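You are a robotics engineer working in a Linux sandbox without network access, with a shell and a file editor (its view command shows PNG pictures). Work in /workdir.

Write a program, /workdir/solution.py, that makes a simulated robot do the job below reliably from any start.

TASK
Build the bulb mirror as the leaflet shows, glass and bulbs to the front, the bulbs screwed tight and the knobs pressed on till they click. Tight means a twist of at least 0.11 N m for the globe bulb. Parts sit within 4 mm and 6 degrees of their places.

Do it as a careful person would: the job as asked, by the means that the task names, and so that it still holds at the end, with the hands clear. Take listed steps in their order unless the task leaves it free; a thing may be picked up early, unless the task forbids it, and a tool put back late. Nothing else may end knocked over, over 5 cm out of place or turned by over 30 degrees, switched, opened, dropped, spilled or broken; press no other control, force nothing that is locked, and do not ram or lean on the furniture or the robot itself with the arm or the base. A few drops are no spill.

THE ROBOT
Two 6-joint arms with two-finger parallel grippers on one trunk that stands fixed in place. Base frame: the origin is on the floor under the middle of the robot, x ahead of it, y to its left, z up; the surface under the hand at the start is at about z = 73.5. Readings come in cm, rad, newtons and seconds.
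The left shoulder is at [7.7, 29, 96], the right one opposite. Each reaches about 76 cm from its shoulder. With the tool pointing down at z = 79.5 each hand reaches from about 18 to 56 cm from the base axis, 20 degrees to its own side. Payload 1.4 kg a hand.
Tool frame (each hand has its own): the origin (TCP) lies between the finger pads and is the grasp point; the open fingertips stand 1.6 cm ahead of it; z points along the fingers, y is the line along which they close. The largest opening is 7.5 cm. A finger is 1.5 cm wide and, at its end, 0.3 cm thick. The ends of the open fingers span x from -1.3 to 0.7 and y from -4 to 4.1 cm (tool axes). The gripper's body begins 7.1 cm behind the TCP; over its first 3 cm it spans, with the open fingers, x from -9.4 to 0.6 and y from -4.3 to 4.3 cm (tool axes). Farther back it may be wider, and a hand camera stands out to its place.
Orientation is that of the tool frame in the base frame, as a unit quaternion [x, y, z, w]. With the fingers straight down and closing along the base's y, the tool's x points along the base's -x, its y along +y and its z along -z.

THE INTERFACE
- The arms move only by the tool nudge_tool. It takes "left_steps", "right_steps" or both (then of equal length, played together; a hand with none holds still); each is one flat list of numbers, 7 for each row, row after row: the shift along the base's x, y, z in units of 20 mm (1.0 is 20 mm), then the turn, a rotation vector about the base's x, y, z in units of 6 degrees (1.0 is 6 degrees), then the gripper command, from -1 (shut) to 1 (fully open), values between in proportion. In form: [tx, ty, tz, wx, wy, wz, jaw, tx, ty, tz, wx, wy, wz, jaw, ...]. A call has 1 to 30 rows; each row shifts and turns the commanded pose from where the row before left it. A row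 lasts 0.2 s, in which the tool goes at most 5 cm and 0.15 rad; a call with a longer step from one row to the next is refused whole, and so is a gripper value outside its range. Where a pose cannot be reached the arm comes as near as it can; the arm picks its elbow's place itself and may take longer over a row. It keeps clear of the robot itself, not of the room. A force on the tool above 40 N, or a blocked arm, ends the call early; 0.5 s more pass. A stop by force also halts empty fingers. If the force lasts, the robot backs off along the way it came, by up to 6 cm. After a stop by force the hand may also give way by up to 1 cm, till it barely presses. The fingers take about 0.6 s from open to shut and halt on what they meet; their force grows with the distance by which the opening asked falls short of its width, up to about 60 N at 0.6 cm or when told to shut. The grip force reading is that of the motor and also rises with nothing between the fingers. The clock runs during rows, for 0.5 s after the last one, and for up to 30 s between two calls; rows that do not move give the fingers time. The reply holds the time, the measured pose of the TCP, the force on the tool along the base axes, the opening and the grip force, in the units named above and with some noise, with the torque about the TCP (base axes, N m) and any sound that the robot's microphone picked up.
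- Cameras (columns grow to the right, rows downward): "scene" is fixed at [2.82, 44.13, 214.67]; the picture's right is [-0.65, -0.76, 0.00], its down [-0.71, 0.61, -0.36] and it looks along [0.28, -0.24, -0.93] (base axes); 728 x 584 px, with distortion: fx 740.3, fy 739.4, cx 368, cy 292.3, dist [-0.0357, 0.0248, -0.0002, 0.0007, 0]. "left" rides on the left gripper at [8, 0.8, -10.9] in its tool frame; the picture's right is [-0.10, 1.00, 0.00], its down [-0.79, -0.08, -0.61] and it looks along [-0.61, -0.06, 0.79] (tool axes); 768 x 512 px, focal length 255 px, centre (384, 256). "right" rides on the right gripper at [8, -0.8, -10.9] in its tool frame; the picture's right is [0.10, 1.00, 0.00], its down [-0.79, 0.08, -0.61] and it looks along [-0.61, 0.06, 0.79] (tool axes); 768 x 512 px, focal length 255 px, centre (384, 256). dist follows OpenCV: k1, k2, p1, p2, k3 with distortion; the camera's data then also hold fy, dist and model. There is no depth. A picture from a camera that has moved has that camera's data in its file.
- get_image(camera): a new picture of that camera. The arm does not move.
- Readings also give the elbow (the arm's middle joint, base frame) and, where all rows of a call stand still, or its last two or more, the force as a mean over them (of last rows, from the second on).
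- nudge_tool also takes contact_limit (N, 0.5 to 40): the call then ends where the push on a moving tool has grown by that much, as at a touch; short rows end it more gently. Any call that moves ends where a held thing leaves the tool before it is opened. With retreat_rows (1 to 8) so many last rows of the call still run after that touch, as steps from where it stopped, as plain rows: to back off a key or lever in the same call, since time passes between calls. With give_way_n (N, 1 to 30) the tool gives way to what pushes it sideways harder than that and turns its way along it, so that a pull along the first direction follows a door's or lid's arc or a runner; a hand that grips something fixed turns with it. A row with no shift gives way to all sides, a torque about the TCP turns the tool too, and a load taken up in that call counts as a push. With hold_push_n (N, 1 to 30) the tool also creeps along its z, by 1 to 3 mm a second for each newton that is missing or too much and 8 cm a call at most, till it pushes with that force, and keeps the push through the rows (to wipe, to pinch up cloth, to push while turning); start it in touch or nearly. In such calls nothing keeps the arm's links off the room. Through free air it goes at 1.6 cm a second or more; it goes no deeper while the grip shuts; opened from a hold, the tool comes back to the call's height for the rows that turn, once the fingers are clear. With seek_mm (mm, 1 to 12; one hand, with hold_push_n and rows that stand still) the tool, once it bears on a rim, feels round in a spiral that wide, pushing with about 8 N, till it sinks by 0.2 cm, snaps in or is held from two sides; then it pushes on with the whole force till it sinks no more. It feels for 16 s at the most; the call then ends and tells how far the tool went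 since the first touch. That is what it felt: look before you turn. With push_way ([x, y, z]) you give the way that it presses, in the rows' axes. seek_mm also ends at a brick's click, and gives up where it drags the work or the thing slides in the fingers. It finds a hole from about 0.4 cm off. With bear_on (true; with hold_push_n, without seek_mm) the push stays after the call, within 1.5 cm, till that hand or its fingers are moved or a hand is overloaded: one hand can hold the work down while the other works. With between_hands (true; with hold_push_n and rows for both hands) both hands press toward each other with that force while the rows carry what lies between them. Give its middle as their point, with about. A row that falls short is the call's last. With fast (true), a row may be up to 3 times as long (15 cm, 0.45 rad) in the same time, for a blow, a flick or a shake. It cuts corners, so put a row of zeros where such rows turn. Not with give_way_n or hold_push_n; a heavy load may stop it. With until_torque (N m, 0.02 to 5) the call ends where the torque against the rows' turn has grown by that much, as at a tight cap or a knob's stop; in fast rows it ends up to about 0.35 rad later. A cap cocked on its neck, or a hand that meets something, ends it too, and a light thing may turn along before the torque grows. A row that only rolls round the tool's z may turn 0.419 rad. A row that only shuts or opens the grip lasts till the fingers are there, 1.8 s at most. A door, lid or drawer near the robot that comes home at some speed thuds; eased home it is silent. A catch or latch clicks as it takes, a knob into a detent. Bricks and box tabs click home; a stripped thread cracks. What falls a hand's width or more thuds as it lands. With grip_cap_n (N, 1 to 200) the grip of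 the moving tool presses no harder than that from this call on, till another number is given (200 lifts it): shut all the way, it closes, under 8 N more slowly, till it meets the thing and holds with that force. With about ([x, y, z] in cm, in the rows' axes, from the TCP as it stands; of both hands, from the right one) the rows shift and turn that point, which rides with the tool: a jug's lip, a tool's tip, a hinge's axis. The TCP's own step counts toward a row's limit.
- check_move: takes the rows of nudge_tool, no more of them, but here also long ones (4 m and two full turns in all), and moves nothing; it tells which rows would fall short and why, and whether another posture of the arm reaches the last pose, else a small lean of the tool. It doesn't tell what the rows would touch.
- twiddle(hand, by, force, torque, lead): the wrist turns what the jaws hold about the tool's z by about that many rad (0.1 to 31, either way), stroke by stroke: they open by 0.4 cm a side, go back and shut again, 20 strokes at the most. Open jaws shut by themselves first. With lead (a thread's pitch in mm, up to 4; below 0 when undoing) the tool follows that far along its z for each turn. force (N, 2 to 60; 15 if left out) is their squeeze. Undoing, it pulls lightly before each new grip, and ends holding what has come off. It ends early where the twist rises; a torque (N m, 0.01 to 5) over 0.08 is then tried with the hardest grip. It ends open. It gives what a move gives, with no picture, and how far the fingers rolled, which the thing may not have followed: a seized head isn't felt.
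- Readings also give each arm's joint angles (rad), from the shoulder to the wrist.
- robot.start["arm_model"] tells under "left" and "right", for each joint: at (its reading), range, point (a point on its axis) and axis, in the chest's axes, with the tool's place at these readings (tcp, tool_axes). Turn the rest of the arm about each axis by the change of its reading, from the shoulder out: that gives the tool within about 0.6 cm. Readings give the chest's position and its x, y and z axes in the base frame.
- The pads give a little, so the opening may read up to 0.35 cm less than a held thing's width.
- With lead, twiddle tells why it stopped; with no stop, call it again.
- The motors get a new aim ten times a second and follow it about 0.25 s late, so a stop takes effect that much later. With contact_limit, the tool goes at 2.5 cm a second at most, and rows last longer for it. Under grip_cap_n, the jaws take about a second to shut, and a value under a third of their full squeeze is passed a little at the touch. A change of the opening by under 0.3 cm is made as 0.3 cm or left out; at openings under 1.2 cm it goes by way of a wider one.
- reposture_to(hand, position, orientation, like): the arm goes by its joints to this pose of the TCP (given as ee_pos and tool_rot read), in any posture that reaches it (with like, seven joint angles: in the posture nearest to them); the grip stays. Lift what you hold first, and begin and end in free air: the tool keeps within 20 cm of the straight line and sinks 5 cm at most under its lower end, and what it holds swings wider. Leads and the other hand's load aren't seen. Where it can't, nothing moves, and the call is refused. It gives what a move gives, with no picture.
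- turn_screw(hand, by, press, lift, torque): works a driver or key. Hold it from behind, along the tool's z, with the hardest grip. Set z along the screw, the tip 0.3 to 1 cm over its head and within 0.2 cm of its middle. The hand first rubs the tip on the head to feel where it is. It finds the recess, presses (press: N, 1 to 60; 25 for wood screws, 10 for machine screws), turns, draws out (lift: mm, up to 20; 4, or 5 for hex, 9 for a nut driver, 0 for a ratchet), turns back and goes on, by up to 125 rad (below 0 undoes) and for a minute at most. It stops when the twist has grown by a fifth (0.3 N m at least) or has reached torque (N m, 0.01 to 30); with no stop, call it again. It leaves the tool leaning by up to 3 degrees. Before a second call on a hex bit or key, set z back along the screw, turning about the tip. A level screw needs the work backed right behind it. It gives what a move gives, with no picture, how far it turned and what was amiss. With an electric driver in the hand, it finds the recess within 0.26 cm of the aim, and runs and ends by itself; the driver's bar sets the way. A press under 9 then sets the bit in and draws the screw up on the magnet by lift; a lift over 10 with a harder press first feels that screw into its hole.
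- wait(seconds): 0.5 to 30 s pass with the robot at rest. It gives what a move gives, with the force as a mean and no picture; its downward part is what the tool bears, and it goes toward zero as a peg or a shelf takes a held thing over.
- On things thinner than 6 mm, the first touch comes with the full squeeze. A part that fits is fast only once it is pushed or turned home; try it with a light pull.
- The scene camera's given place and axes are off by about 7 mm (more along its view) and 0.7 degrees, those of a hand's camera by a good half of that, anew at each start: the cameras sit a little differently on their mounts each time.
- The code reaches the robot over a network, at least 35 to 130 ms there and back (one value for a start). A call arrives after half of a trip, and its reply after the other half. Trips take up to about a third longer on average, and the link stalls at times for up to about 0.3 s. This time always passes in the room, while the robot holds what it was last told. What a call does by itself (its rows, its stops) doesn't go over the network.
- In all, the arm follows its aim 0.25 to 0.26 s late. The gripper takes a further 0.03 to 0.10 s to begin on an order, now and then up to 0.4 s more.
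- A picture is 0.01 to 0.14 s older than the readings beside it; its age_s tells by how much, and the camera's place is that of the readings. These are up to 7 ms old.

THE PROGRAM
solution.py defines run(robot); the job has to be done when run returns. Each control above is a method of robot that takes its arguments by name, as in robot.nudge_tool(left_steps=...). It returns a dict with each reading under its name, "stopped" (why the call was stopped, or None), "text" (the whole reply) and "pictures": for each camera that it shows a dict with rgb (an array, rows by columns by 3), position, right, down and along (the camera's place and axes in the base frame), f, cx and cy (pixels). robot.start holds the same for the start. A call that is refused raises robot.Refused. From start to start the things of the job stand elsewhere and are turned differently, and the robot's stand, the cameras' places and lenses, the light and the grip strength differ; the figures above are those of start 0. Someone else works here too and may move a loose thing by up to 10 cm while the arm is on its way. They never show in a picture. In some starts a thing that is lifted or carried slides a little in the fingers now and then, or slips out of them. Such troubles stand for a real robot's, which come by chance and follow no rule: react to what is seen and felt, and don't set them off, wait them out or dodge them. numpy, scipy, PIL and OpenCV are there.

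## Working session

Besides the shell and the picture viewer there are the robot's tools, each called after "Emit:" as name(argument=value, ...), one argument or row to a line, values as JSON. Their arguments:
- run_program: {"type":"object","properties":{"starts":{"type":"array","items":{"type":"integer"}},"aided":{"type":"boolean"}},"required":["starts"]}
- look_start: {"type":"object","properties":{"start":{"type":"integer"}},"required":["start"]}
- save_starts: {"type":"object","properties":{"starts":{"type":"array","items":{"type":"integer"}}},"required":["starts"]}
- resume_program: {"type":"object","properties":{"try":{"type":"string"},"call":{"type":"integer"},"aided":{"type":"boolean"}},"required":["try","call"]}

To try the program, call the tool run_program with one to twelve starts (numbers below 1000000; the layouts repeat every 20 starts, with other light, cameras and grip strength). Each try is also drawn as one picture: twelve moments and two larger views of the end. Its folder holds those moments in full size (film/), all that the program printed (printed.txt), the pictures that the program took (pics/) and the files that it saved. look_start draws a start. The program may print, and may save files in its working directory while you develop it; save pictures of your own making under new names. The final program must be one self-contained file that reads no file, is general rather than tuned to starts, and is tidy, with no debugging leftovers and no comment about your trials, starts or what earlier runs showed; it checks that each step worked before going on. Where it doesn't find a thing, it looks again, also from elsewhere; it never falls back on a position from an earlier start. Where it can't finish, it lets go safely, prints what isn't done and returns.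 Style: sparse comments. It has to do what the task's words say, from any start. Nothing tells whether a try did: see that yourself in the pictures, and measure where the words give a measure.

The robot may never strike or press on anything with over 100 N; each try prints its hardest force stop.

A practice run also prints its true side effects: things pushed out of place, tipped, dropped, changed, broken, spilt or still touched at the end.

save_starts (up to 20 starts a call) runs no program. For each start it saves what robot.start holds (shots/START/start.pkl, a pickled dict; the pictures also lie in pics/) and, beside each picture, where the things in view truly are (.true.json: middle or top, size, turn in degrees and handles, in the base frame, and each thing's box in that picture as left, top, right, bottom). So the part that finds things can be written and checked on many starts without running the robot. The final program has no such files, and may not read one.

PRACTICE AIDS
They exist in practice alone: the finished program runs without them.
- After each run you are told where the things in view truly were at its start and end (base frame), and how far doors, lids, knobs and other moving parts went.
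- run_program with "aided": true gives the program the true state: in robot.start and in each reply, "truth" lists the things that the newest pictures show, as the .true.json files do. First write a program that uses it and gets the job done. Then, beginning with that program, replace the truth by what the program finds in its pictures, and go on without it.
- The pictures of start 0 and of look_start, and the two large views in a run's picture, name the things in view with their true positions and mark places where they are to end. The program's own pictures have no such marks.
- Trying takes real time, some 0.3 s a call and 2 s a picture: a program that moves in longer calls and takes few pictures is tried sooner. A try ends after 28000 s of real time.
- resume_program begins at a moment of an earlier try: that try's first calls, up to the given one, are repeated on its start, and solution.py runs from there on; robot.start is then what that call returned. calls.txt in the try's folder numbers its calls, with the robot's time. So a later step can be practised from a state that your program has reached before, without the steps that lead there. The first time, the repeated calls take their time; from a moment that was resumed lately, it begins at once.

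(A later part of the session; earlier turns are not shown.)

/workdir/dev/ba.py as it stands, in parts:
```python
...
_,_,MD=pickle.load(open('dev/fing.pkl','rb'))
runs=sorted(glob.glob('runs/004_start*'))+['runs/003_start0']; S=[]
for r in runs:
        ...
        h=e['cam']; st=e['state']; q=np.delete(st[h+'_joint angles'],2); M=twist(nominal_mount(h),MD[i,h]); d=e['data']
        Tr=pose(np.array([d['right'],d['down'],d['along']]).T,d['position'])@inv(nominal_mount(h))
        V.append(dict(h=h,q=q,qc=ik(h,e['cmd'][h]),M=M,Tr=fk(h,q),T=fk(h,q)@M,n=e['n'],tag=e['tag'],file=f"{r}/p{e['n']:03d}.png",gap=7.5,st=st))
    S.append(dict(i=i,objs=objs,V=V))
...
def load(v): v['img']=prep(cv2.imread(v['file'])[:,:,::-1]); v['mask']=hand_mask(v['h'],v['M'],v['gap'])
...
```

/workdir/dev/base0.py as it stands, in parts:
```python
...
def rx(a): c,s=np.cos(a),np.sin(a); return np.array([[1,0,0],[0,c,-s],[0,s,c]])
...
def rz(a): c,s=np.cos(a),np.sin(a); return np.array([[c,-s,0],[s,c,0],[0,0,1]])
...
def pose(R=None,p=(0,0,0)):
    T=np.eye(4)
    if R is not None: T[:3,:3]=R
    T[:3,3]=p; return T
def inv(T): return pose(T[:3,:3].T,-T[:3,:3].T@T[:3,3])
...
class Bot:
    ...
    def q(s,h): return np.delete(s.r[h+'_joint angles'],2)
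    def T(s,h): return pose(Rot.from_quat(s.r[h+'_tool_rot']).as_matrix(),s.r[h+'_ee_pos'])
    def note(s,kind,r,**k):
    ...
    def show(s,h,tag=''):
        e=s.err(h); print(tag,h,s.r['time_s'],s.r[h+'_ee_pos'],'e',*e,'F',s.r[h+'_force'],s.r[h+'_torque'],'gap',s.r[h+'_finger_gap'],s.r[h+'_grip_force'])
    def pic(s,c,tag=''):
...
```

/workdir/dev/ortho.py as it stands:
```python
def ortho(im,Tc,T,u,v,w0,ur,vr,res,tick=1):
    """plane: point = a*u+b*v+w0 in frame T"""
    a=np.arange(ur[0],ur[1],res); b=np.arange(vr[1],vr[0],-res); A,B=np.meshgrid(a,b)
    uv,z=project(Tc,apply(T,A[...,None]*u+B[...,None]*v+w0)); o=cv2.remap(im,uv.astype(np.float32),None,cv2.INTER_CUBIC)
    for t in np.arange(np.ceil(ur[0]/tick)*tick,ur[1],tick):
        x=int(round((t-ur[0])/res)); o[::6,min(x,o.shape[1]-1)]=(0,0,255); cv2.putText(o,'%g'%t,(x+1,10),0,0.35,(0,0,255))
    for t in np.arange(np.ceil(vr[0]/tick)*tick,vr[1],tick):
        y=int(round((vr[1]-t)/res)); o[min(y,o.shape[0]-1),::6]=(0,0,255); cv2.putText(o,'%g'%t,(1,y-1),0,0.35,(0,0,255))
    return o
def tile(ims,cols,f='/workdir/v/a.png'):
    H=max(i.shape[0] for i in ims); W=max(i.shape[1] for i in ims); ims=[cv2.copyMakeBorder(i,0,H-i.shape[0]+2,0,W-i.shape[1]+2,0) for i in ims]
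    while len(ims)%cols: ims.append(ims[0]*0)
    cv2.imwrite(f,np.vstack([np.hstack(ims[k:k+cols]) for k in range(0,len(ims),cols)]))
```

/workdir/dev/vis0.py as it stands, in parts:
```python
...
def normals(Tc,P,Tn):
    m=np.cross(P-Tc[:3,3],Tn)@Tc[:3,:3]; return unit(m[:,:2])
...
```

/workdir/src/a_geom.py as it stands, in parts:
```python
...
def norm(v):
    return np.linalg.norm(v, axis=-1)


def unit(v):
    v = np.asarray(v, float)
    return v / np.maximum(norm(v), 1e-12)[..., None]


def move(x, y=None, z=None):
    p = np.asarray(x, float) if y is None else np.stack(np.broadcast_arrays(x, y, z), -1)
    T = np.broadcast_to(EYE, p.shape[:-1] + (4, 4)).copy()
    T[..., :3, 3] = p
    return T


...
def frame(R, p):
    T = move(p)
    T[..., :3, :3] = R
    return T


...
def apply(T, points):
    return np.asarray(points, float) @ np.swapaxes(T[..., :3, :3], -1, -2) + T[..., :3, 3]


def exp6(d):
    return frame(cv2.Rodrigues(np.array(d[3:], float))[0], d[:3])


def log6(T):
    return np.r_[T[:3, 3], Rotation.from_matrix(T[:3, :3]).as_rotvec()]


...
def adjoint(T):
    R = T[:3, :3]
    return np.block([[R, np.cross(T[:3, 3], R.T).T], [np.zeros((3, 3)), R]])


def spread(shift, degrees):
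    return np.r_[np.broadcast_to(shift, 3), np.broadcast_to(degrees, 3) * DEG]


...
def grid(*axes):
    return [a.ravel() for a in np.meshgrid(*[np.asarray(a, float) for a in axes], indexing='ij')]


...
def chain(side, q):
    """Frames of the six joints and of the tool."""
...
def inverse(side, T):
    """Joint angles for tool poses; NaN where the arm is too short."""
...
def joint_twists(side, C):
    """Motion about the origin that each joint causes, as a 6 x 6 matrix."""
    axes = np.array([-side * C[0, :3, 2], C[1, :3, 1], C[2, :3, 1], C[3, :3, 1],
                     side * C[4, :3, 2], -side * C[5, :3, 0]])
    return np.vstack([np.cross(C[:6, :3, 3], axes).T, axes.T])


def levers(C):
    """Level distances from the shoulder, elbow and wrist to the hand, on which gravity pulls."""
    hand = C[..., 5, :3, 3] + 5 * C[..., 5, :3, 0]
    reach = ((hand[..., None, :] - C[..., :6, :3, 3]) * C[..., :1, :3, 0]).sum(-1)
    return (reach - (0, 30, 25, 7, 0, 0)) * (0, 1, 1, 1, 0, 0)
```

View /workdir/v/a.png

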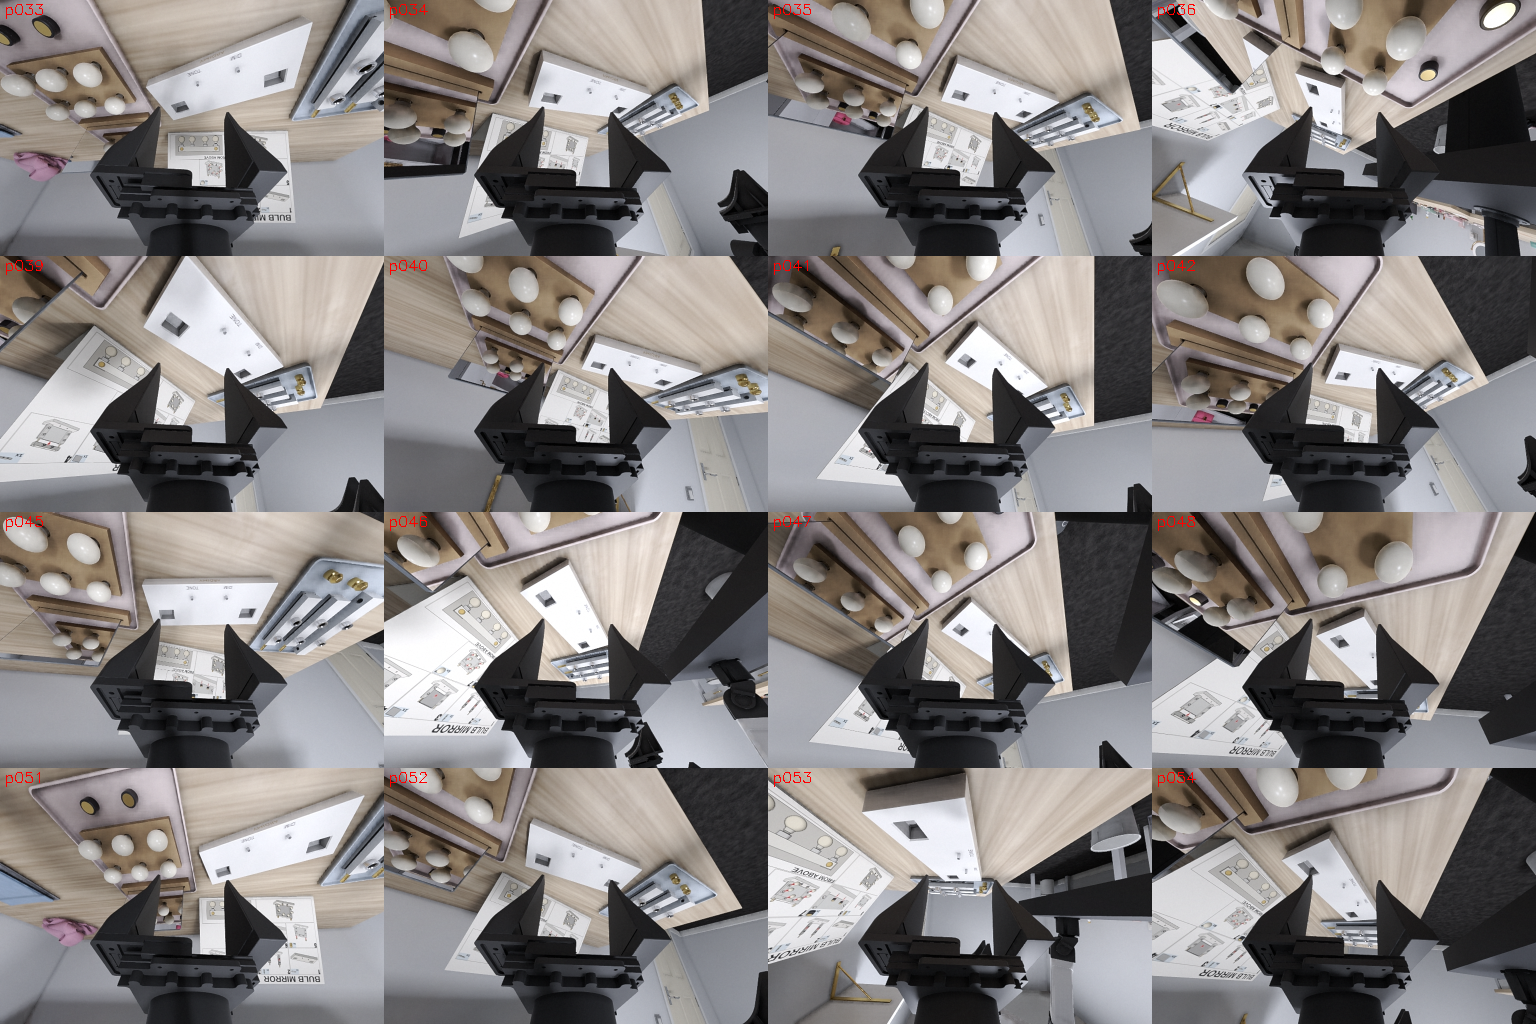

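```bash
cd /workdir; cat > dev/t.py <<'E'
exec(open('dev/ba.py').read().split("if __name__")[0]); exec(open('dev/ortho.py').read())
S,d=pickle.load(open('dev/S2.pkl','rb'))
ims=[]
for s in S:
    r=[x for x in runs if x.endswith('start%d'%s['i'])][0]; tr={}
    for e in pickle.load(open(r+'/log.pkl','rb')):
        for t in e['r'].get('truth') or []: tr[t['name']]=t
    for n,t in tr.items():
        if not any(k in n for k in('post','rail','knob','finial','globe')): print(s['i'],n,t['centre'],t['size'],t['yaw'],t['foot_top_z'],end=' | ')
    print()
    if s['i']==9:
        t=tr['mirror pane']; T=pose(rz(t['yaw']*D),t['centre'][:2]+[73.5])
        for n in(33,45,51):
            v=[v for v in s['V'] if v['n']==n][0]
            for z in(2.0,3.0): ims.append(ortho(cv2.imread(v['file']),v['T'],T,X,Y,Z*z,(-15,15),(-29,7),0.075,2))
tile([ims[i] for i in(0,2,4,1,3,5)],3)
E
python dev/t.py
```

```text
15 mirror base [45.0, 3.6, 75.5] [29.0, 12.0, 4.1] 52.0 [73.5, 77.6] | 15 mirror pane [56.8, -29.5, 82.1] [18.4, 0.4, 15.9] -90.0 [74.2, 90.1] | 15 frame parts tray [44.8, 35.7, 74.3] [26.0, 32.0, 1.6] -87.0 [73.5, 75.1] | 15 bulb tray [45.3, -29.5, 74.8] [26.0, 32.0, 2.6] -90.0 [73.5, 76.1] | 15 mirror leaflet [76.9, 12.9, 86.8] [42.0, 19.3, 26.5] -86.0 [73.5, 100.0] | 
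2 mirror base [42.3, 5.6, 75.5] [29.0, 12.0, 4.1] -8.0 [73.5, 77.6] | 2 mirror pane [51.8, -24.5, 82.1] [18.4, 0.4, 15.9] -90.0 [74.2, 90.1] | 2 bulb tray [40.3, -24.5, 74.8] [26.0, 32.0, 2.6] -90.0 [73.5, 76.1] | 2 frame parts tray [39.5, 40.6, 74.3] [26.0, 32.0, 1.6] -87.0 [73.5, 75.1] | 2 mirror leaflet [74.4, 8.0, 86.8] [42.0, 19.3, 26.5] -86.0 [73.5, 100.0] | 
5 mirror base [37.8, -1.6, 75.5] [29.0, 12.0, 4.1] -94.0 [73.5, 77.6] | 5 mirror pane [47.6, -34.0, 82.1] [18.4, 0.4, 15.9] -91.0 [74.2, 90.1] | 5 bulb tray [36.1, -33.7, 74.8] [26.0, 32.0, 2.6] -91.0 [73.5, 76.1] | 5 frame parts tray [36.2, 28.0, 74.3] [26.0, 32.0, 1.6] -90.0 [73.5, 75.1] | 5 mirror leaflet [67.7, -3.8, 86.8] [42.0, 19.3, 26.5] -98.0 [73.5, 100.0] | 
9 mirror base [46.5, 12.1, 75.5] [29.0, 12.0, 4.1] -76.0 [73.5, 77.6] | 9 mirror pane [56.1, -18.6, 82.1] [18.4, 0.4, 15.9] -90.0 [74.2, 90.1] | 9 frame parts tray [45.6, 44.7, 74.3] [26.0, 32.0, 1.6] -82.0 [73.5, 75.1] | 9 bulb tray [44.6, -18.6, 74.8] [26.0, 32.0, 2.6] -90.0 [73.5, 76.1] | 
0 mirror base [46.1, 18.8, 75.5] [29.0, 12.0, 4.1] -171.0 [73.5, 77.6] | 0 mirror pane [57.4, -16.3, 82.1] [18.4, 0.4, 15.9] -97.0 [74.2, 90.1] | 0 folded shorts [44.4, -69.5, 75.9] [31.7, 27.8, 1.6] -89.0 [75.1, 76.7] | 0 mirror leaflet [79.3, 19.7, 86.8] [42.0, 19.3, 26.5] -82.0 [73.5, 100.0] | 0 frame parts tray [47.1, 50.7, 74.3] [26.0, 32.0, 1.6] -91.0 [73.5, 75.1] | 0 bulb tray [46.0, -15.0, 74.8] [26.0, 32.0, 2.6] -97.0 [73.5, 76.1] | 
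```

View /workdir/v/a.png

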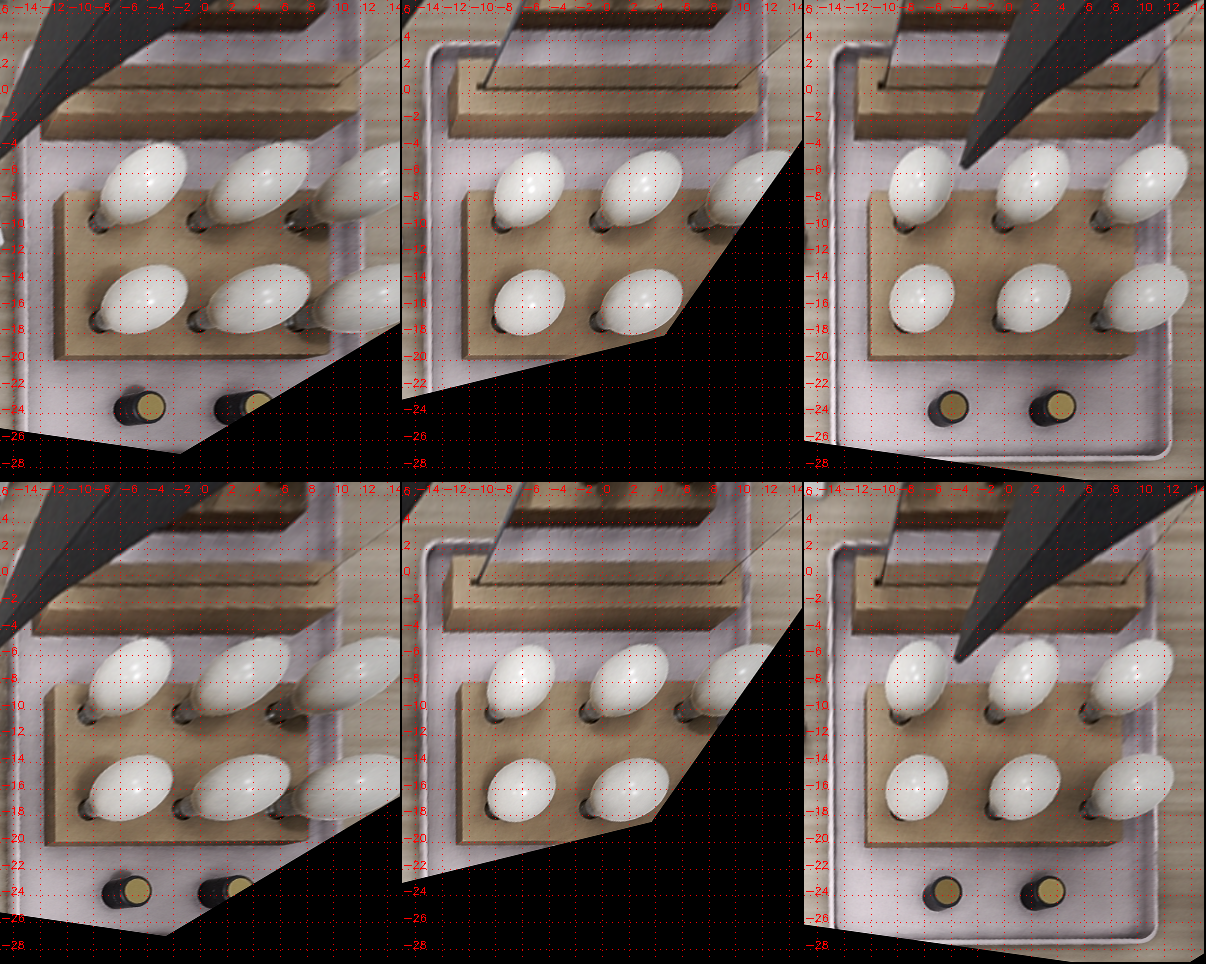

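```bash
cd /workdir/src; cat > b_shape.py <<'E'


# ---------------------------------------------------------------- shapes of the things

class Shape:
    """Edges that a camera can match, and rounded boxes that hide or obstruct."""

    def __init__(self):
        self.creases, self.flanks, self.balls, self.solids, self.groups = [], [], [], [], 0

    def line(self, a, b, n1, n2=None, weight=1.0, trim=0.15):
        a, b = np.array(a, float), np.array(b, float)
        length, along = norm(b - a), unit(b - a)
        count = int(min(4 + length * 1.2, length * 4 + 1))
        self.groups += 1
        for u in trim + (length - 2 * trim) * (np.arange(count) + 0.5) / count:
            self.creases.append(np.r_[a + along * u, along, n1, n1 if n2 is None else n2,
                                      weight, length / count, self.groups])

    def ring(self, T, radius, n1=(0, 1), n2=None, weight=1.0, count=18):
        """A circle about the z of T between two faces, whose normals are (radial, axial)."""
        n2 = n2 or n1
        for k in range(count):
            out, along, up, centre = (T @ rz(360 * k / count))[:3].T
            self.groups += k % (count // 2) == 0
            self.creases.append(np.r_[centre + out * radius, along, out * n1[0] + up * n1[1],
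                                      out * n2[0] + up * n2[1], weight, 6.28 * radius / count, self.groups])

    def cone(self, T, r0, h0, r1, h1, weight=1.0):
        length = np.hypot(h1 - h0, r1 - r0)
        count = int(length / 0.3 + 1.5)
        self.groups += 2
        for u in 0.1 + 0.8 * (np.arange(count) + 0.5) / count:
            self.flanks.append(np.r_[apply(T, Z * (h0 + (h1 - h0) * u)), T[:3, 2], r0 + (r1 - r0) * u,
                                     (r0 - r1) / (h1 - h0), weight, length / count, self.groups])

    def solid(self, low, high, rounding=0.0):
        low, high = np.array(low, float), np.array(high, float)
        self.solids.append(np.r_[(low + high) / 2, np.maximum((high - low) / 2 - rounding, 0), rounding])

    def box(self, low, high, weight=1.0):
        self.solid(low, high)
        axes = np.eye(3)
        for k, si, sj in itertools.product(range(3), (-1, 1), (-1, 1)):
            i, j = (k + 1) % 3, (k + 2) % 3
            a = np.array(low, float)
            a[i], a[j] = (low, high)[si > 0][i], (low, high)[sj > 0][j]
            self.line(a, a + axes[k] * (high[k] - low[k]), axes[i] * si, axes[j] * sj, weight)

    def outline(self, T, half_x, half_y, weight=1.0, trim=0.3):
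        corners = apply(T, np.array([(-1, -1, 0), (1, -1, 0), (1, 1, 0), (-1, 1, 0)]) * (half_x, half_y, 0))
        for k in range(4):
            self.line(corners[k - 1], corners[k], T[:3, 2], None, weight, trim)

    def finish(self):
        self.creases = np.reshape(self.creases, (-1, 15))
        self.flanks = np.reshape(self.flanks, (-1, 11))
        self.solids = np.reshape(self.solids, (-1, 7))
        probes = []
        for s in self.solids:
            steps = [np.linspace(-h, h, int(h / 1.3 + 2) if h > 0.25 else 1) for h in s[3:6]]
            points = np.stack(grid(*steps), 1)
            points = points[(abs(abs(points) - s[3:6]) < 0.26).sum(1) >= 2]
            probes += [np.r_[s[:3] + p, s[6]] for p in points]
        self.probes = np.reshape(probes, (-1, 4))
        return self

    def edges(self, eye):
        """Rows of point, tangent, weight, spacing and group of the edges that face the eye."""
        E = self.creases
        sight = unit(eye - E[:, :3])
        facing = np.maximum((sight * E[:, 6:9]).sum(1), (sight * E[:, 9:12]).sum(1))
        rows = [np.c_[E[:, :6], E[:, 12:]][facing > 0.1]]
        F = self.flanks
        axis = F[:, 3:6]
        height = ((eye - F[:, :3]) * axis).sum(1)
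        radial = eye - F[:, :3] - height[:, None] * axis
        cos = ((F[:, 6] - F[:, 7] * height) / (norm(radial) + 1e-9))[:, None]
        for sign in (0, 1):
            sin = (2 * sign - 1) * np.sqrt(np.maximum(1 - cos ** 2, 0))
            out = unit(radial) * cos + np.cross(axis, unit(radial)) * sin
            rows.append(np.c_[F[:, :3] + out * F[:, 6:7], unit(axis - out * F[:, 7:8]), F[:, 8:10],
                              F[:, 10] - sign][abs(cos[:, 0]) < 0.9])
        for radius in self.balls:
            a, k = unit(eye), np.arange(36)
            u = unit(np.cross(a, (0.3, 0.5, 0.81)))
            out = u * np.cos(k * np.pi / 18)[:, None] + np.cross(a, u) * np.sin(k * np.pi / 18)[:, None]
            sin = min(radius / norm(eye), 0.99)
            points = radius * (a * sin + out * np.sqrt(1 - sin ** 2))
            rows.append(np.c_[points, np.cross(a, out), np.tile((1, radius * 0.17), (36, 1)),
                              self.groups + 1 + k // 12][points[:, 2] > -0.85 * radius])
        return np.vstack(rows)


BASE_TOP, POCKET_X, POCKET_Y, POCKET_DEPTH = 2.97, 10.5, 2.2, 2.35
SHAFT_X, SHAFT_Y, SHAFT_TOP = 3.95, -3.0, 4.1
POST_TOP, STUD_TOP, GROOVE_Y = 18.2, 23.1, 0.4
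PANE_WIDTH, PANE_HEIGHT = 18.4, 15.9
MOUTH, BULB_TIP, BULB_RADIUS = -2.8, 4.4, 2.0
SOCKETS = {'post': [move(0, MOUTH, z) @ rx(90) for z in (6.8, 14.4)],
           'rail': [move(x, MOUTH, 0) @ rx(90) for x in (-4, 4)]}
TRAY_FLOOR = 0.4
NESTS = [move(x, y, 4.98) for y in (-5.5, 2.0) for x in (7.4, 0, -7.4)]
PANE_SLOT = move(0, 11.5, 0.7)


def add_sockets(s, kind):
    for T in SOCKETS[kind]:
        s.ring(T, 1.13, (0, 1), (1, 0), 0.7)
        s.ring(T @ move(0, 0, -0.2), 0.68, weight=0.5, count=14)
        s.solid(T[:3, 3] - (1.1, 0, 1.1), T[:3, 3] + (1.1, 1.5, 1.1), 0.6)


def base_shape():
    s = Shape()
    s.box((-14.5, -6, 0), (14.5, 6, BASE_TOP))
    for sign in (-1, 1):
        s.outline(move(sign * POCKET_X, POCKET_Y, BASE_TOP - 0.14), 1.82, 1.52)
        s.cone(move(sign * SHAFT_X, SHAFT_Y, 0), 0.3, BASE_TOP, 0.3, SHAFT_TOP - 0.15, 0.3)
    return s.finish()


def post_shape():
    s = Shape()
    s.box((-1.8, -1.5, 0), (1.8, 1.5, POST_TOP))
    s.cone(EYE, 0.46, POST_TOP, 0.46, STUD_TOP - 0.3)
    s.solid((-0.45, -0.45, POST_TOP), (0.45, 0.45, STUD_TOP), 0.3)
    add_sockets(s, 'post')
    return s.finish()


def rail_shape():
    s = Shape()
    s.box((-12.3, -1.5, -1.8), (12.3, 1.5, 1.8))
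    add_sockets(s, 'rail')
    for x, flip in itertools.product((-POCKET_X, POCKET_X), (0, 180)):
        s.ring(move(x, 0, 0) @ rx(flip) @ move(0, 0, 1.65), 0.5, weight=0.5, count=12)
    return s.finish()


def pane_shape():
    s = Shape()
    s.box((-PANE_WIDTH / 2, -0.2, 0), (PANE_WIDTH / 2, 0.2, PANE_HEIGHT), 0.7)
    return s.finish()


def bulb_shape():
    s = Shape()
    s.balls.append(BULB_RADIUS)
    s.cone(EYE, 0.65, 0.3 - BULB_TIP, 0.65, -2.7)
    s.solid(-np.full(3, BULB_RADIUS), np.full(3, BULB_RADIUS), BULB_RADIUS)
    s.solid((-0.65, -0.65, -BULB_TIP), (0.65, 0.65, -1), 0.5)
    return s.finish()


def knob_shape():
    s = Shape()
    s.ring(move(0, 0, 1.82), 0.96)
    s.ring(EYE, 1.2, (1, 0), weight=0.5)
    s.cone(EYE, 1.2, 0, 1.2, 1.6)
    s.solid((-1.15, -1.15, 0), (1.15, 1.15, 1.8), 0.6)
    return s.finish()


def finial_shape():
    s = Shape()
    s.ring(EYE, 0.92, (1, 0), weight=0.5)
    s.cone(EYE, 0.92, 0, 0.92, 1.4)
    s.ring(move(0, 0, 2.5), 1.05, (1, 0.2), weight=0.7)
    s.ring(move(0, 0, 3.25), 0.58, weight=0.5, count=12)
    s.solid((-1, -1, 0), (1, 1, 3.3), 0.7)
    return s.finish()


def tray_shape(with_bulbs):
    s = Shape()
    s.outline(move(0, 0, 1.55), 12.95, 15.95, 0.4, 2.5)
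    s.solid((-13, -16, -1), (13, 16, TRAY_FLOOR))
    for sign in (-1, 1):
        s.solid((sign * 12.6 - 0.4, -16, 0), (sign * 12.6 + 0.4, 16, 1.6))
        s.solid((-13, sign * 15.6 - 0.4, 0), (13, sign * 15.6 + 0.4, 1.6))
    if with_bulbs:
        s.box((-9.9, -8.0, 0), (9.9, 4.5, 1.85), 0.5)
        s.box((-11.2, 9.8, 0), (11.2, 13.2, 2.6), 0.5)
    return s.finish()


def finger_shape(side, gap):
    """Outline of a hand's own fingers as its camera sees them."""
    s = Shape()
    strokes = [(-1, [(0.71, -0.2, 0.91), (0.67, -0.63, -1.35), (0.71, -2.34, -5.49)]),
               (1, [(0.66, 0.25, 1.03), (0.7, 0.67, -1.42), (0.62, 2.28, -5.05), (0.51, 2.37, -7.25)])]
    if gap > 7:
        strokes += [(-1, [(-0.62, 0.23, 0.59), (-5.85, -0.23, -4.69)]),
                    (1, [(-0.85, -0.06, 1.07), (-4.9, 0.22, -3.23)]),
                    (1, [(1.01, -1.44, -6.65), (0.99, -3.37, -6.64)]),
                    (0, [(0.27, -1.87, -7.25), (0.26, 0.2, -7.25)])]
    for finger, points in strokes:
        points = (np.array(points) + Y * finger * gap / 2) * (1, side, 1)
        for a, b in zip(points, points[1:]):
            s.line(a, b, X - Z)
    return s.finish()


SHAPES = {'base': base_shape(), 'post': post_shape(), 'rail': rail_shape(), 'pane': pane_shape(),
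          'bulb': bulb_shape(), 'knob': knob_shape(), 'finial': finial_shape(),
          'frame tray': tray_shape(False), 'bulb tray': tray_shape(True)}


def arm_spheres(gap):
    """Link, centre, radius and extra berth of spheres that cover an arm."""
    rows = [(1, 0, 0, z, 4.3, 1.2) for z in (0, 7, 14, 20, 26.4)]
    rows += [(2, x, 0, 6, 3.5, 1.2) for x in (2, 8, 14, 19)] + [(2, 24.5, 0, 5, 3.6, 1.2)]
    rows += [(3, 3, 0, 2, 3.6, 1), (3, 7.4, 0, 5.5, 3.9, 1), (4, 0, 0, 0, 3.6, 1), (4, 3.5, 0, 0, 3.2, 1)]
    rows += [(6, -4.4, 0, -11, 3.3, 0.6), (6, 8.9, 0, -12.4, 2.3, 0.6)]
    rows += [(6, x, 0, -13, 1.2, 0.6) for x in (0.5, 3, 5.5)]
    rows += [(6, x, y, -8.4, 1.8, 0.5) for x in (-0.9, -4.4, -7.8) for y in (-2.8, 0, 2.8)]
    fingers = [(1.4, 0.2, (-1.1, -0.3, 0.5)), (0.5, 0.24, (-1.8, -0.7, 0.45)), (-0.5, 0.3, (-2.6, -1.1, 0.4)),
               (-1.6, 0.4, (-3.3, -1.5, 0.3)), (-3, 0.7, (-3.9, 0)), (-4.6, 1.05, (-6, -3.2, -0.3)),
               (-6.2, 1.2, (-8.4, -4.4, -0.5))]
    rows += [(6, x, sign * (gap / 2 + r), z, r, 0) for z, r, xs in fingers for x in xs for sign in (-1, 1)]
    return np.array(rows)
E
cat > c_see.py <<'E'


# ---------------------------------------------------------------- pictures

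FOCAL, CENTRE = 254.8, np.array([383.5, 255.5])


def nominal_mount(side):
    along = unit([-0.609, -0.06 * side, 0.791])
    right = unit([-0.0975 * side, 0.995, 0])
    right = unit(right - along * (along @ right))
    return frame(np.array([right, np.cross(along, right), along]).T, (8.02, 0.8 * side, -10.96))


def project(camera, points):
    local = (points - camera[:3, 3]) @ camera[:3, :3]
    return local[..., :2] / np.maximum(local[..., 2:], 0.5) * FOCAL + CENTRE, local[..., 2]


def sample(image, uv):
    count = uv.size // 2
    flat = np.zeros((count // 1000 + 1) * 2000, np.float32)
    flat[:uv.size] = uv.ravel()
    out = cv2.remap(image, flat.reshape(-1, 1000, 2), None, cv2.INTER_LINEAR, borderMode=cv2.BORDER_REPLICATE)
    return out.reshape((-1,) + image.shape[2:])[:count].reshape(uv.shape[:-1] + image.shape[2:])


def hand_mask(mount, gap):
    mask = np.zeros((512, 768), np.uint8)
    tip = [(0.7, 0, 1.6), (0.7, 0.3, 1.6), (-1.3, 0, 1.6), (0.7, 0.67, -1.4), (0.7, 0, -1.4), (-3.2, 0, -1.4)]
    root = tip[3:] + [(0.7, 2.4, -5.1), (0.7, 2.5, -7.3), (0.7, 0, -7.3), (-8, 0, -6)]
    body = [(0.9, 4.5, -6.5), (0.9, 4.5, -10), (-2, 3, -16), (0.9, -4.5, -6.5), (0.9, -4.5, -10), (-2, -3, -16)]
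    hulls = [(np.array(part) + Y * gap / 2) * (1, sign, 1) for part in (tip, root) for sign in (-1, 1)]
    for hull in hulls + [np.array(body)]:
        cv2.fillConvexPoly(mask, cv2.convexHull(project(mount, hull)[0].astype(np.int32)), 255)
    mask = cv2.dilate(mask, np.ones((7, 7)))
    mask[:3] = mask[-3:] = mask[:, :3] = mask[:, -3:] = 255
    return mask


def blocked(eye, points, boxes, pad):
    """Which points lie behind one of the boxes (rows: rotation, centre, half size, rounding)."""
    R, centre, half, rounding = boxes[:, :9].reshape(-1, 3, 3), boxes[:, 9:12], boxes[:, 12:15], boxes[:, 15]
    length = norm(points - eye)
    ray = unit(points - eye) @ R + 1e-9
    start = (eye - centre)[:, None] @ R
    reach = (half + (rounding + pad)[:, None])[:, None]
    a, b = (-reach - start) / ray, (reach - start) / ray
    enter, leave = np.minimum(a, b).max(2), np.maximum(a, b).min(2)
    nearest = start - ray * (ray * start).sum(2, keepdims=True)
    inside = norm(nearest) < (norm(half) + rounding + pad)[:, None]
    deep = np.where(half.any(1)[:, None], enter, -(ray * start).sum(2) - 0.5 * rounding[:, None])
    return (inside & (enter < leave) & (leave > 0) & (deep < length - np.maximum(0.1, 4 * pad)[:, None])).any(0)


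class View:
    """One picture of a hand camera."""

    def __init__(self, arm, rgb):
        self.arm, self.rgb, self.camera = arm, rgb, None
        self.image = cv2.GaussianBlur(np.sqrt(rgb.astype(np.float32) + 8) * 16, (0, 0), 0.6)
        self.mask = hand_mask(arm.mount, arm.gap)
        self.fields = {}

    def field(self, blur):
        """Edge strength and doubled edge angle, as a vector for each pixel."""
        if not self.fields:
            grey = self.image.mean(2, keepdims=True)
            image = grey + 2 * (self.image - grey)
            gx, gy = (cv2.Sobel(image, -1, *d) / 8 for d in ((1, 0), (0, 1)))
            v = np.stack([(gx * gx - gy * gy).mean(2), 2 * (gx * gy).mean(2)], 2)
            self.fields[0] = v / (norm(v) + 30)[..., None]
        if blur not in self.fields:
            self.fields[blur] = cv2.GaussianBlur(self.fields[0], (0, 0), blur)
        return self.fields[blur]

    def peaks(self, uv, normal, reach):
        """Offsets and strengths of the image's edges along the normals."""
        s = np.arange(-reach - 1, reach + 1.01, 0.5)
        along = normal[:, ::-1] * (-1, 1)
        spots = uv[:, None, None] + s[:, None, None] * normal[:, None, None]
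        profile = sample(self.image, spots + np.arange(-1.5, 2)[:, None] * along[:, None, None]).mean(2)
        step = profile[:, 2:] - profile[:, :-2]
        grey = step.mean(2)
        size = np.sqrt(grey ** 2 + 4 * ((step - grey[..., None]) ** 2).mean(2))
        a, b, c = size[:, :-2], size[:, 1:-1], size[:, 2:]
        strength = b * ((b >= a) & (b > c))
        offset = s[2:-2] + np.clip(0.25 * (a - c) / np.minimum(a - 2 * b + c, -1e-6), -0.3, 0.3)
        best = np.argsort(-strength, 1)[:, :4]
        strength = np.take_along_axis(strength, best, 1)
        return np.take_along_axis(offset, best, 1), strength ** 2 / (strength ** 2 + 30)


class Outline:
    """The edges of a shape as a camera, given in the shape's frame, should see them."""

    def __init__(self, rows, camera):
        P = rows[:, :3]
        self.uv, depth = project(camera, P)
        self.normal = unit((np.cross(P - camera[:3, 3], rows[:, 3:6]) @ camera[:3, :3])[:, :2])
        slope = (self.uv - CENTRE) / FOCAL
        pull = (camera[:3, :2].T - slope[:, :, None] * camera[:3, 2]) * (FOCAL / depth)[:, None, None]
        self.flow = np.concatenate([pull, np.cross(P[:, None], pull)], 2)
        self.J = (self.normal[:, :, None] * self.flow).sum(1)
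        pixels = norm(project(camera, P + rows[:, 3:6] * rows[:, 7:8])[0] - self.uv)
        group = rows[:, 8].astype(int)
        # Points of one edge share their errors, so an edge counts as few measurements.
        length = np.bincount(group, pixels)[group] + 1e-9
        self.count = rows[:, 6] * pixels / length * 3 * length / (length + 25)
        self.weight = rows[:, 6] * pixels / np.sqrt(1 + length / 40)
        self.noise = 0.4 ** 2 + (0.02 * FOCAL / depth) ** 2


def coarse_guesses(view, outline, root, rng):
    """Twists, in units of the prior's root, that put the outline on edges of the picture."""
    pick = rng.choice(len(outline.uv), 90, p=outline.weight / outline.weight.sum())
    flow, (nx, ny) = outline.flow[pick] @ root, outline.normal[pick].T
    doubled = np.stack([nx * nx - ny * ny, 2 * nx * ny], 1)
    scale = np.sqrt((flow ** 2).sum(1).mean(0))
    guesses = rng.normal(size=(2500, 6)) * 1.25
    for blur, keep in ((3.0, 60), (2.0, 40), (1.2, 40)):
        spots = outline.uv[pick] + (flow @ guesses.T).transpose(2, 0, 1)
        score = (sample(view.field(blur), spots) * doubled).sum(2).mean(1)
        best = guesses[np.argsort(-score * np.exp(-0.012 * (guesses ** 2).sum(1)))[:keep]]
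        guesses = np.repeat(best, 25, 0) + rng.normal(size=(keep * 25, 6)) * np.minimum(0.6 * blur / scale, 0.5)
    chosen = []
    for guess in best:
        if all(norm((guess - other) * scale) > 4 for other in chosen):
            chosen.append(guess)
    return chosen[:4]


def refine(view, rows, camera, root, guess, widths):
    """Fits the edges from one guess; gives the score, the twist and the picture's information on it."""
    for width in widths:
        outline = Outline(rows, inv(exp6(root @ guess)) @ camera)
        offset, strength = view.peaks(outline.uv, outline.normal, np.ceil(2.2 * width))
        J, start, index = outline.J @ root, guess, np.arange(len(rows))
        for sigma in width * np.array([1, 0.85, 0.7, 0.6]):
            fit = strength * np.exp(-0.5 * ((offset - (J @ (guess - start))[:, None]) / sigma) ** 2)
            best = fit.argmax(1)
            trust, target = fit[index, best], offset[index, best] + J @ start
            w = trust * outline.count / outline.noise
            guess = np.linalg.solve(J.T @ (J * w[:, None]) + np.eye(6), J.T @ (w * target))
    evidence = outline.J.T @ (w * target)
    score = trust @ outline.weight / outline.weight.sum()
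    return score, guess, outline.J.T @ (outline.J * w[:, None]), evidence


# ---------------------------------------------------------------- what is known

class Thing:
    """A part or tray, placed in the frame of a hand, of another thing or of the robot's base."""

    def __init__(self, kind, shape=None):
        self.kind, self.shape = kind, shape or SHAPES[kind]
        self.parent, self.local, self.slot = None, EYE, None
        self.known = self.fitted = False

    def pose(self):
        return self.local if self.parent is None else self.parent.pose() @ self.local

    def jacobian(self, size):
        H = np.zeros((6, size)) if self.parent is None else self.parent.jacobian(size)
        H[:, self.slot] += adjoint(self.pose())
        return H

    def correct(self, d):
        self.local = self.local @ exp6(d)

    def boxes(self, T=None):
        T, solids = self.pose() if T is None else T, self.shape.solids
        return np.c_[np.tile(T[:3, :3].ravel(), (len(solids), 1)), apply(T, solids[:, :3]), solids[:, 3:]]


class Belief:
    """One Kalman filter over the errors of both arms and the poses of all things."""

    def __init__(self):
        self.P, self.arms, self.things = np.zeros((0, 0)), [], []
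        self.rng = np.random.default_rng(1)

    def enrol(self, member, sigma):
        size = len(self.P)
        member.slot = slice(size, size + len(sigma))
        self.P = np.pad(self.P, (0, len(sigma)))
        self.P[member.slot, member.slot] = np.diag(np.square(sigma))

    def add(self, kind, shape=None):
        thing = Thing(kind, shape)
        self.enrol(thing, np.zeros(6))
        self.things.append(thing)
        return thing

    def put(self, thing, parent, local, sigma, about=None):
        """Forgets where the thing was; sigma is in the axes of about, a frame of the parent."""
        thing.parent, thing.local, thing.known = parent, local, True
        self.P[thing.slot] = self.P[:, thing.slot] = 0
        self.loosen(thing, sigma, about)

    def loosen(self, thing, sigma, about=None):
        A = adjoint(inv(thing.local) @ (move(thing.local[:3, 3]) if about is None else about)) * sigma
        self.P[thing.slot, thing.slot] += A @ A.T

    def relative(self, thing, arm):
        """How the state moves the thing against the arm's camera, in the thing's frame."""
        size = len(self.P)
        return adjoint(inv(thing.pose())) @ (thing.jacobian(size) - arm.camera_jacobian(size))

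    def update(self, H, information, evidence):
        PH = self.P @ H.T
        gain = PH @ np.linalg.inv(np.eye(len(H)) + information @ H @ PH)
        step = gain @ evidence
        self.P -= gain @ information @ PH.T
        self.P = (self.P + self.P.T) / 2
        for member in self.arms + self.things:
            member.correct(step[member.slot])

    def visible(self, view, thing):
        arm, T = view.arm, thing.pose()
        camera = arm.camera()
        eye = camera[:3, 3]
        rows = thing.shape.edges(apply(inv(T), eye))
        points = apply(T, rows[:, :3])
        uv, depth = project(camera, points)
        keep = (depth > 2) & (depth < 70) & (abs(uv - CENTRE) < CENTRE - 3).all(1)
        if thing.kind == 'fingers':
            return rows[keep]
        keep &= (sample(view.mask, uv) == 0) & (points[:, 2] > TABLE + TRAY_FLOOR + 0.25)
        if keep.any():
            parts = [(t.boxes(), -0.12 if t is thing else -0.08 if t.parent is thing or t is thing.parent else 0.08)
                     for t in self.things if t.known]
            parts += [(other.boxes(), 0.2) for other in self.arms if other is not arm]
            pad = np.concatenate([np.full(len(boxes), pad) for boxes, pad in parts])
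            keep[keep] = ~blocked(eye, points[keep], np.vstack([boxes for boxes, _ in parts]), pad)
        return rows[keep]

    def match(self, view, thing):
        """Best fit of a thing in a picture, or None where too little of it is in view."""
        rows = self.visible(view, thing)
        if len(rows) < 10:
            return None
        camera = inv(thing.pose()) @ view.arm.camera()
        outline = Outline(rows, camera)
        if outline.weight.sum() < 18:
            return None
        H = self.relative(thing, view.arm)
        S = H @ self.P @ H.T + np.diag(spread(0.003, 0.01) ** 2)
        L = np.linalg.cholesky(S)
        flow = outline.flow.reshape(-1, 6) @ L
        root = L @ np.linalg.eigh(flow.T @ flow)[1]
        doubt = np.sqrt((flow ** 2).sum(1).mean())
        guesses = [np.zeros(6)] + (coarse_guesses(view, outline, root, self.rng) if doubt > 1.3 else [])
        fits = [refine(view, rows, camera, root, guess, (2.6, 1.6)) for guess in guesses]
        score, guess, information, evidence = max(fits, key=lambda f: f[0] * np.exp(-0.008 * f[1] @ f[1]))
        return Match(score, norm(guess), doubt, outline.weight.sum(), root @ guess, (H, information, evidence))

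    def observe(self, view, things=None):
        """Corrects the belief by a picture; gives each thing's match."""
        camera, matches = view.arm.camera(), {}

        def rank(thing):
            return np.trace(self.P[thing.slot, thing.slot][:3, :3]) + 0.05 / len(thing.shape.probes)

        for thing in sorted(things or [t for t in self.things if t.known and t.kind != 'fingers'], key=rank):
            if norm(thing.pose()[:3, 3] - camera[:3, 3]) < 65 and (found := self.match(view, thing)):
                matches[thing] = found
                if found.good:
                    self.update(*found.measurement)
        view.camera = view.arm.camera()
        return matches


class Match:
    def __init__(self, score, surprise, doubt, size, twist, measurement):
        self.score, self.surprise, self.doubt, self.size = score, surprise, doubt, size
        self.twist, self.measurement = twist, measurement
        self.good = score > 0.4 and surprise < 5.5
E
cat > d_arm.py <<'E'


# ---------------------------------------------------------------- arms

DEAD_BAND = np.array([0.1, 0.1, 0.1, 0.4, 0.4, 0.4]) * DEG
SLACK = np.array([0.06, 0.06, 0.08, 0.15, 0.15, 0.18]) * DEG
SAG = np.array([0, 0.012, 0.035, 0.02, 0, 0]) * DEG


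class Arm:
    """Readings and the estimated true geometry of one arm."""

    def __init__(self, belief, name):
        self.name, self.side, self.belief = name, 1 if name == 'left' else -1, belief
        self.errors = np.array([np.zeros(6), np.zeros(6), SAG, np.zeros(6)])
        self.root, self.mount = EYE, nominal_mount(self.side)
        self.shoulder = move(6, 30 * self.side, 90)
        self.q = self.aim = self.cached = None
        self.way, self.gap, self.jaw = np.zeros(6), 7.5, 1.0
        sigma = [np.array([1, 1.5, 2, 3, 2.2, 2.2]) * DEG, SLACK, SAG * 0.8, np.full(6, 0.08 * DEG),
                 spread((0.6, 0.4, 0.4), 0.45), spread(0.27, 0.25)]
        belief.enrol(self, np.concatenate(sigma))
        belief.arms.append(self)

    def read(self, R, position):
        self.q, self.cached = inverse(self.side, frame(R, position)), None

    def error(self, q):
        offset, slack, sag, backlash = self.errors
        return offset + slack + sag * levers(chain(self.side, q)) + backlash * self.way

    def frames(self, q=None):
        if q is not None:
            return self.root @ chain(self.side, q + self.error(q))
        if self.cached is None:
            self.cached = self.frames(self.q)
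        return self.cached

    def pose(self, q=None):
        return self.frames(q)[..., 6, :, :]

    def camera(self):
        return self.pose() @ self.mount

    def solve(self, T):
        """Readings at which the tool truly is at T."""
        true = inverse(self.side, inv(self.root) @ T)
        return true - self.error(true - self.errors[0])

    def jacobian(self, size):
        J = joint_twists(self.side, self.frames())
        H = np.zeros((6, size))
        H[:, self.slot][:, :30] = np.hstack([J, J, J * levers(chain(self.side, self.q)), J * self.way,
                                            adjoint(self.root @ self.shoulder)])
        return H

    def camera_jacobian(self, size):
        H = self.jacobian(size)
        H[:, self.slot][:, 30:] = adjoint(self.camera())
        return H

    def correct(self, d):
        self.errors = self.errors + d[:24].reshape(4, 6)
        self.root = self.root @ self.shoulder @ exp6(d[24:30]) @ inv(self.shoulder)
        self.mount, self.cached = self.mount @ exp6(d[30:]), None

    def age(self, travel):
        """What the model doesn't explain changes as the arm travels."""
        keep, P = np.exp(-(travel + 0.3 * DEG) / (25 * DEG)), self.belief.P
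        slack = slice(self.slot.start + 6, self.slot.start + 12)
        self.errors[1] *= keep
        P[slack] *= keep
        P[:, slack] *= keep
        P[slack, slack] += np.diag((1 - keep ** 2) * SLACK ** 2)
        self.cached = None

    def spheres(self, C, gap=None):
        table = arm_spheres(self.gap if gap is None else gap)
        T = C[..., table[:, 0].astype(int), :, :]
        return (T[..., :3, :3] @ table[:, 1:4, None])[..., 0] + T[..., :3, 3], table[:, 4], table[:, 5]

    def boxes(self, q=None):
        centres, radii, _ = self.spheres(self.frames(q))
        return np.c_[np.tile(np.eye(3).ravel(), (len(radii), 1)), centres, 0 * centres, radii]
E
cd /workdir; cat > dev/lib.py <<'E'
import pickle,json,glob,sys,time
for _f in sorted(glob.glob('/workdir/src/[a-x]_*.py')): exec(compile(open(_f).read(),_f,'exec'))
np.set_printoptions(precision=2,suppress=True,linewidth=200)
exec(open('/workdir/dev/aid.py').read())
E
cat > dev/aid.py <<'E'
LIE=rx(-90)
def from_truth(t):
    n=t['name'].split()[-1]; c=np.array(t['centre']); R=rz(t['yaw']); z0=t['foot_top_z'][0]
    if n=='tray': return ('bulb tray' if 'bulb' in t['name'] else 'frame tray'),move(c[0],c[1],73.5)@R
    if n=='post': return n,move(c[0],c[1],c[2]-0.65)@R@move(0,-11.55,0)@LIE
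    if n=='rail': return n,move(c[0],c[1],c[2]-0.65)@R@LIE
    if n=='bulb': return n,move(c[0],c[1],78.48)
    return n,move(c[0],c[1],z0)@R
def draw(b,view,k=1,things=None):
    im=cv2.resize(view.rgb[:,:,::-1],None,fx=k,fy=k,interpolation=cv2.INTER_CUBIC).copy()
    for t in things or b.things:
        if not t.known: continue
        rows=b.visible(view,t)
        for u in project(view.arm.camera(),apply(t.pose(),rows[:,:3]))[0]: cv2.circle(im,(int((u[0]+.5)*k),int((u[1]+.5)*k)),0 if k<2 else 1,(0,0,255),-1)
    return im
def tile(ims,cols,f='/workdir/v/a.png'):
    H=max(i.shape[0] for i in ims); W=max(i.shape[1] for i in ims); ims=[cv2.copyMakeBorder(i,0,H-i.shape[0]+2,0,W-i.shape[1]+2,0) for i in ims]
    while len(ims)%cols: ims.append(ims[0]*0)
    cv2.imwrite(f,np.vstack([np.hstack(ims[k:k+cols]) for k in range(0,len(ims),cols)]))
E
cat > dev/t.py <<'E'
exec(open('dev/lib.py').read())
def run_(r):
    i=int(r.split('start')[1]); log=pickle.load(open(r+'/log.pkl','rb')); tr={}
    for t in [t for e in log for t in e['r'].get('truth') or []]: tr[(t['name'],round(t['centre'][0]),round(t['centre'][1]))]=t
    b=Belief(); A={n:Arm(b,n) for n in('left','right')}; rng=np.random.default_rng(0); T0={}
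    for t in tr.values():
        k,T=from_truth(t)
        if k in SHAPES:
            th=b.add(k); T0[th]=T; b.put(th,None,move(rng.normal()*.5,rng.normal()*.5,0)@T,spread((.8,.8,.05),(.2,.2,2)))
    F={n:b.add('fingers',SHAPES['knob']) for n in A}; ims=[]; tt=0
    for e in log:
        if e['kind']!='pic' or e['cam']=='scene': continue
        for n,a in A.items():
            st=e['state']; q=a.q; a.read(Rotation.from_quat(st[n+'_tool_rot']).as_matrix(),st[n+'_ee_pos']); a.gap=st[n+'_finger_gap']
            if q is not None and abs(a.q-q).max()>1e-3: a.age(abs(a.q-q).max())
        a=A[e['cam']]; d=e['data']; T=frame(Rotation.from_matrix(np.array([d['right'],d['down'],d['along']]).T).as_matrix(),d['position'])@inv(nominal_mount(a.side)); a.read(T[:3,:3],T[:3,3])
        a.way=np.tanh((inverse(a.side,e['cmd'][a.name])-a.q)/0.002); a.cached=None
        t0=time.time(); v=View(a,cv2.imread(f"{r}/p{e['n']:03d}.png")[:,:,::-1].copy())
        if e['tag']=='fing':
            f=F[a.name]; f.shape=finger_shape(a.side,a.gap); b.put(f,a,EYE,np.zeros(6)); m=b.observe(v,[f]); f.known=False
        else: m=b.observe(v)
        tt+=time.time()-t0
        if e['tag']!='hys' and len(sys.argv)>2: print(e['n'],a.name[0],' '.join(f"{t.kind[:2]}{x.score:.2f}/{x.surprise:.0f}/{x.doubt:.0f}" for t,x in m.items()))
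        if e['n'] in(5,6,33,36): ims.append(draw(b,v))
    print(i,'time',round(tt,1))
    for a in A.values(): print(a.errors[0]/DEG,a.errors[2]/DEG*10,log6(inv(a.shoulder)@a.root@a.shoulder)*[1,1,1,57,57,57],log6(inv(nominal_mount(a.side))@a.mount)*[1,1,1,57,57,57])
    print(' '.join(t.kind[:2]+str((t.pose()-T)[:3,3].round(2)) for t,T in T0.items()))
    tile(ims,2)
run_(glob.glob('runs/004_start'+sys.argv[1])[0])
E
python dev/t.py 5 v
```

```text
Traceback (most recent call last):
  File "/workdir/dev/t.py", line 29, in <module>
    run_(glob.glob('runs/004_start'+sys.argv[1])[0])
    ~~~~^^^^^^^^^^^^^^^^^^^^^^^^^^^^^^^^^^^^^^^^^^^^
  File "/workdir/dev/t.py", line 20, in run_
    f=F[a.name]; f.shape=finger_shape(a.side,a.gap); b.put(f,a,EYE,np.zeros(6)); m=b.observe(v,[f]); f.known=False
                                                                                   ~~~~~~~~~^^^^^^^
  File "/workdir/src/c_see.py", line 265, in observe
    for thing in sorted(things or [t for t in self.things if t.known and t.kind != 'fingers'], key=rank):
                 ~~~~~~^^^^^^^^^^^^^^^^^^^^^^^^^^^^^^^^^^^^^^^^^^^^^^^^^^^^^^^^^^^^^^^^^^^^^^^^^^^^^^^^^
  File "/workdir/src/c_see.py", line 263, in rank
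    return np.trace(self.P[thing.slot, thing.slot][:3, :3]) + 0.05 / len(thing.shape.probes)
                                                              ~~~~~^~~~~~~~~~~~~~~~~~~~~~~~~
ZeroDivisionError: float division by zero
```

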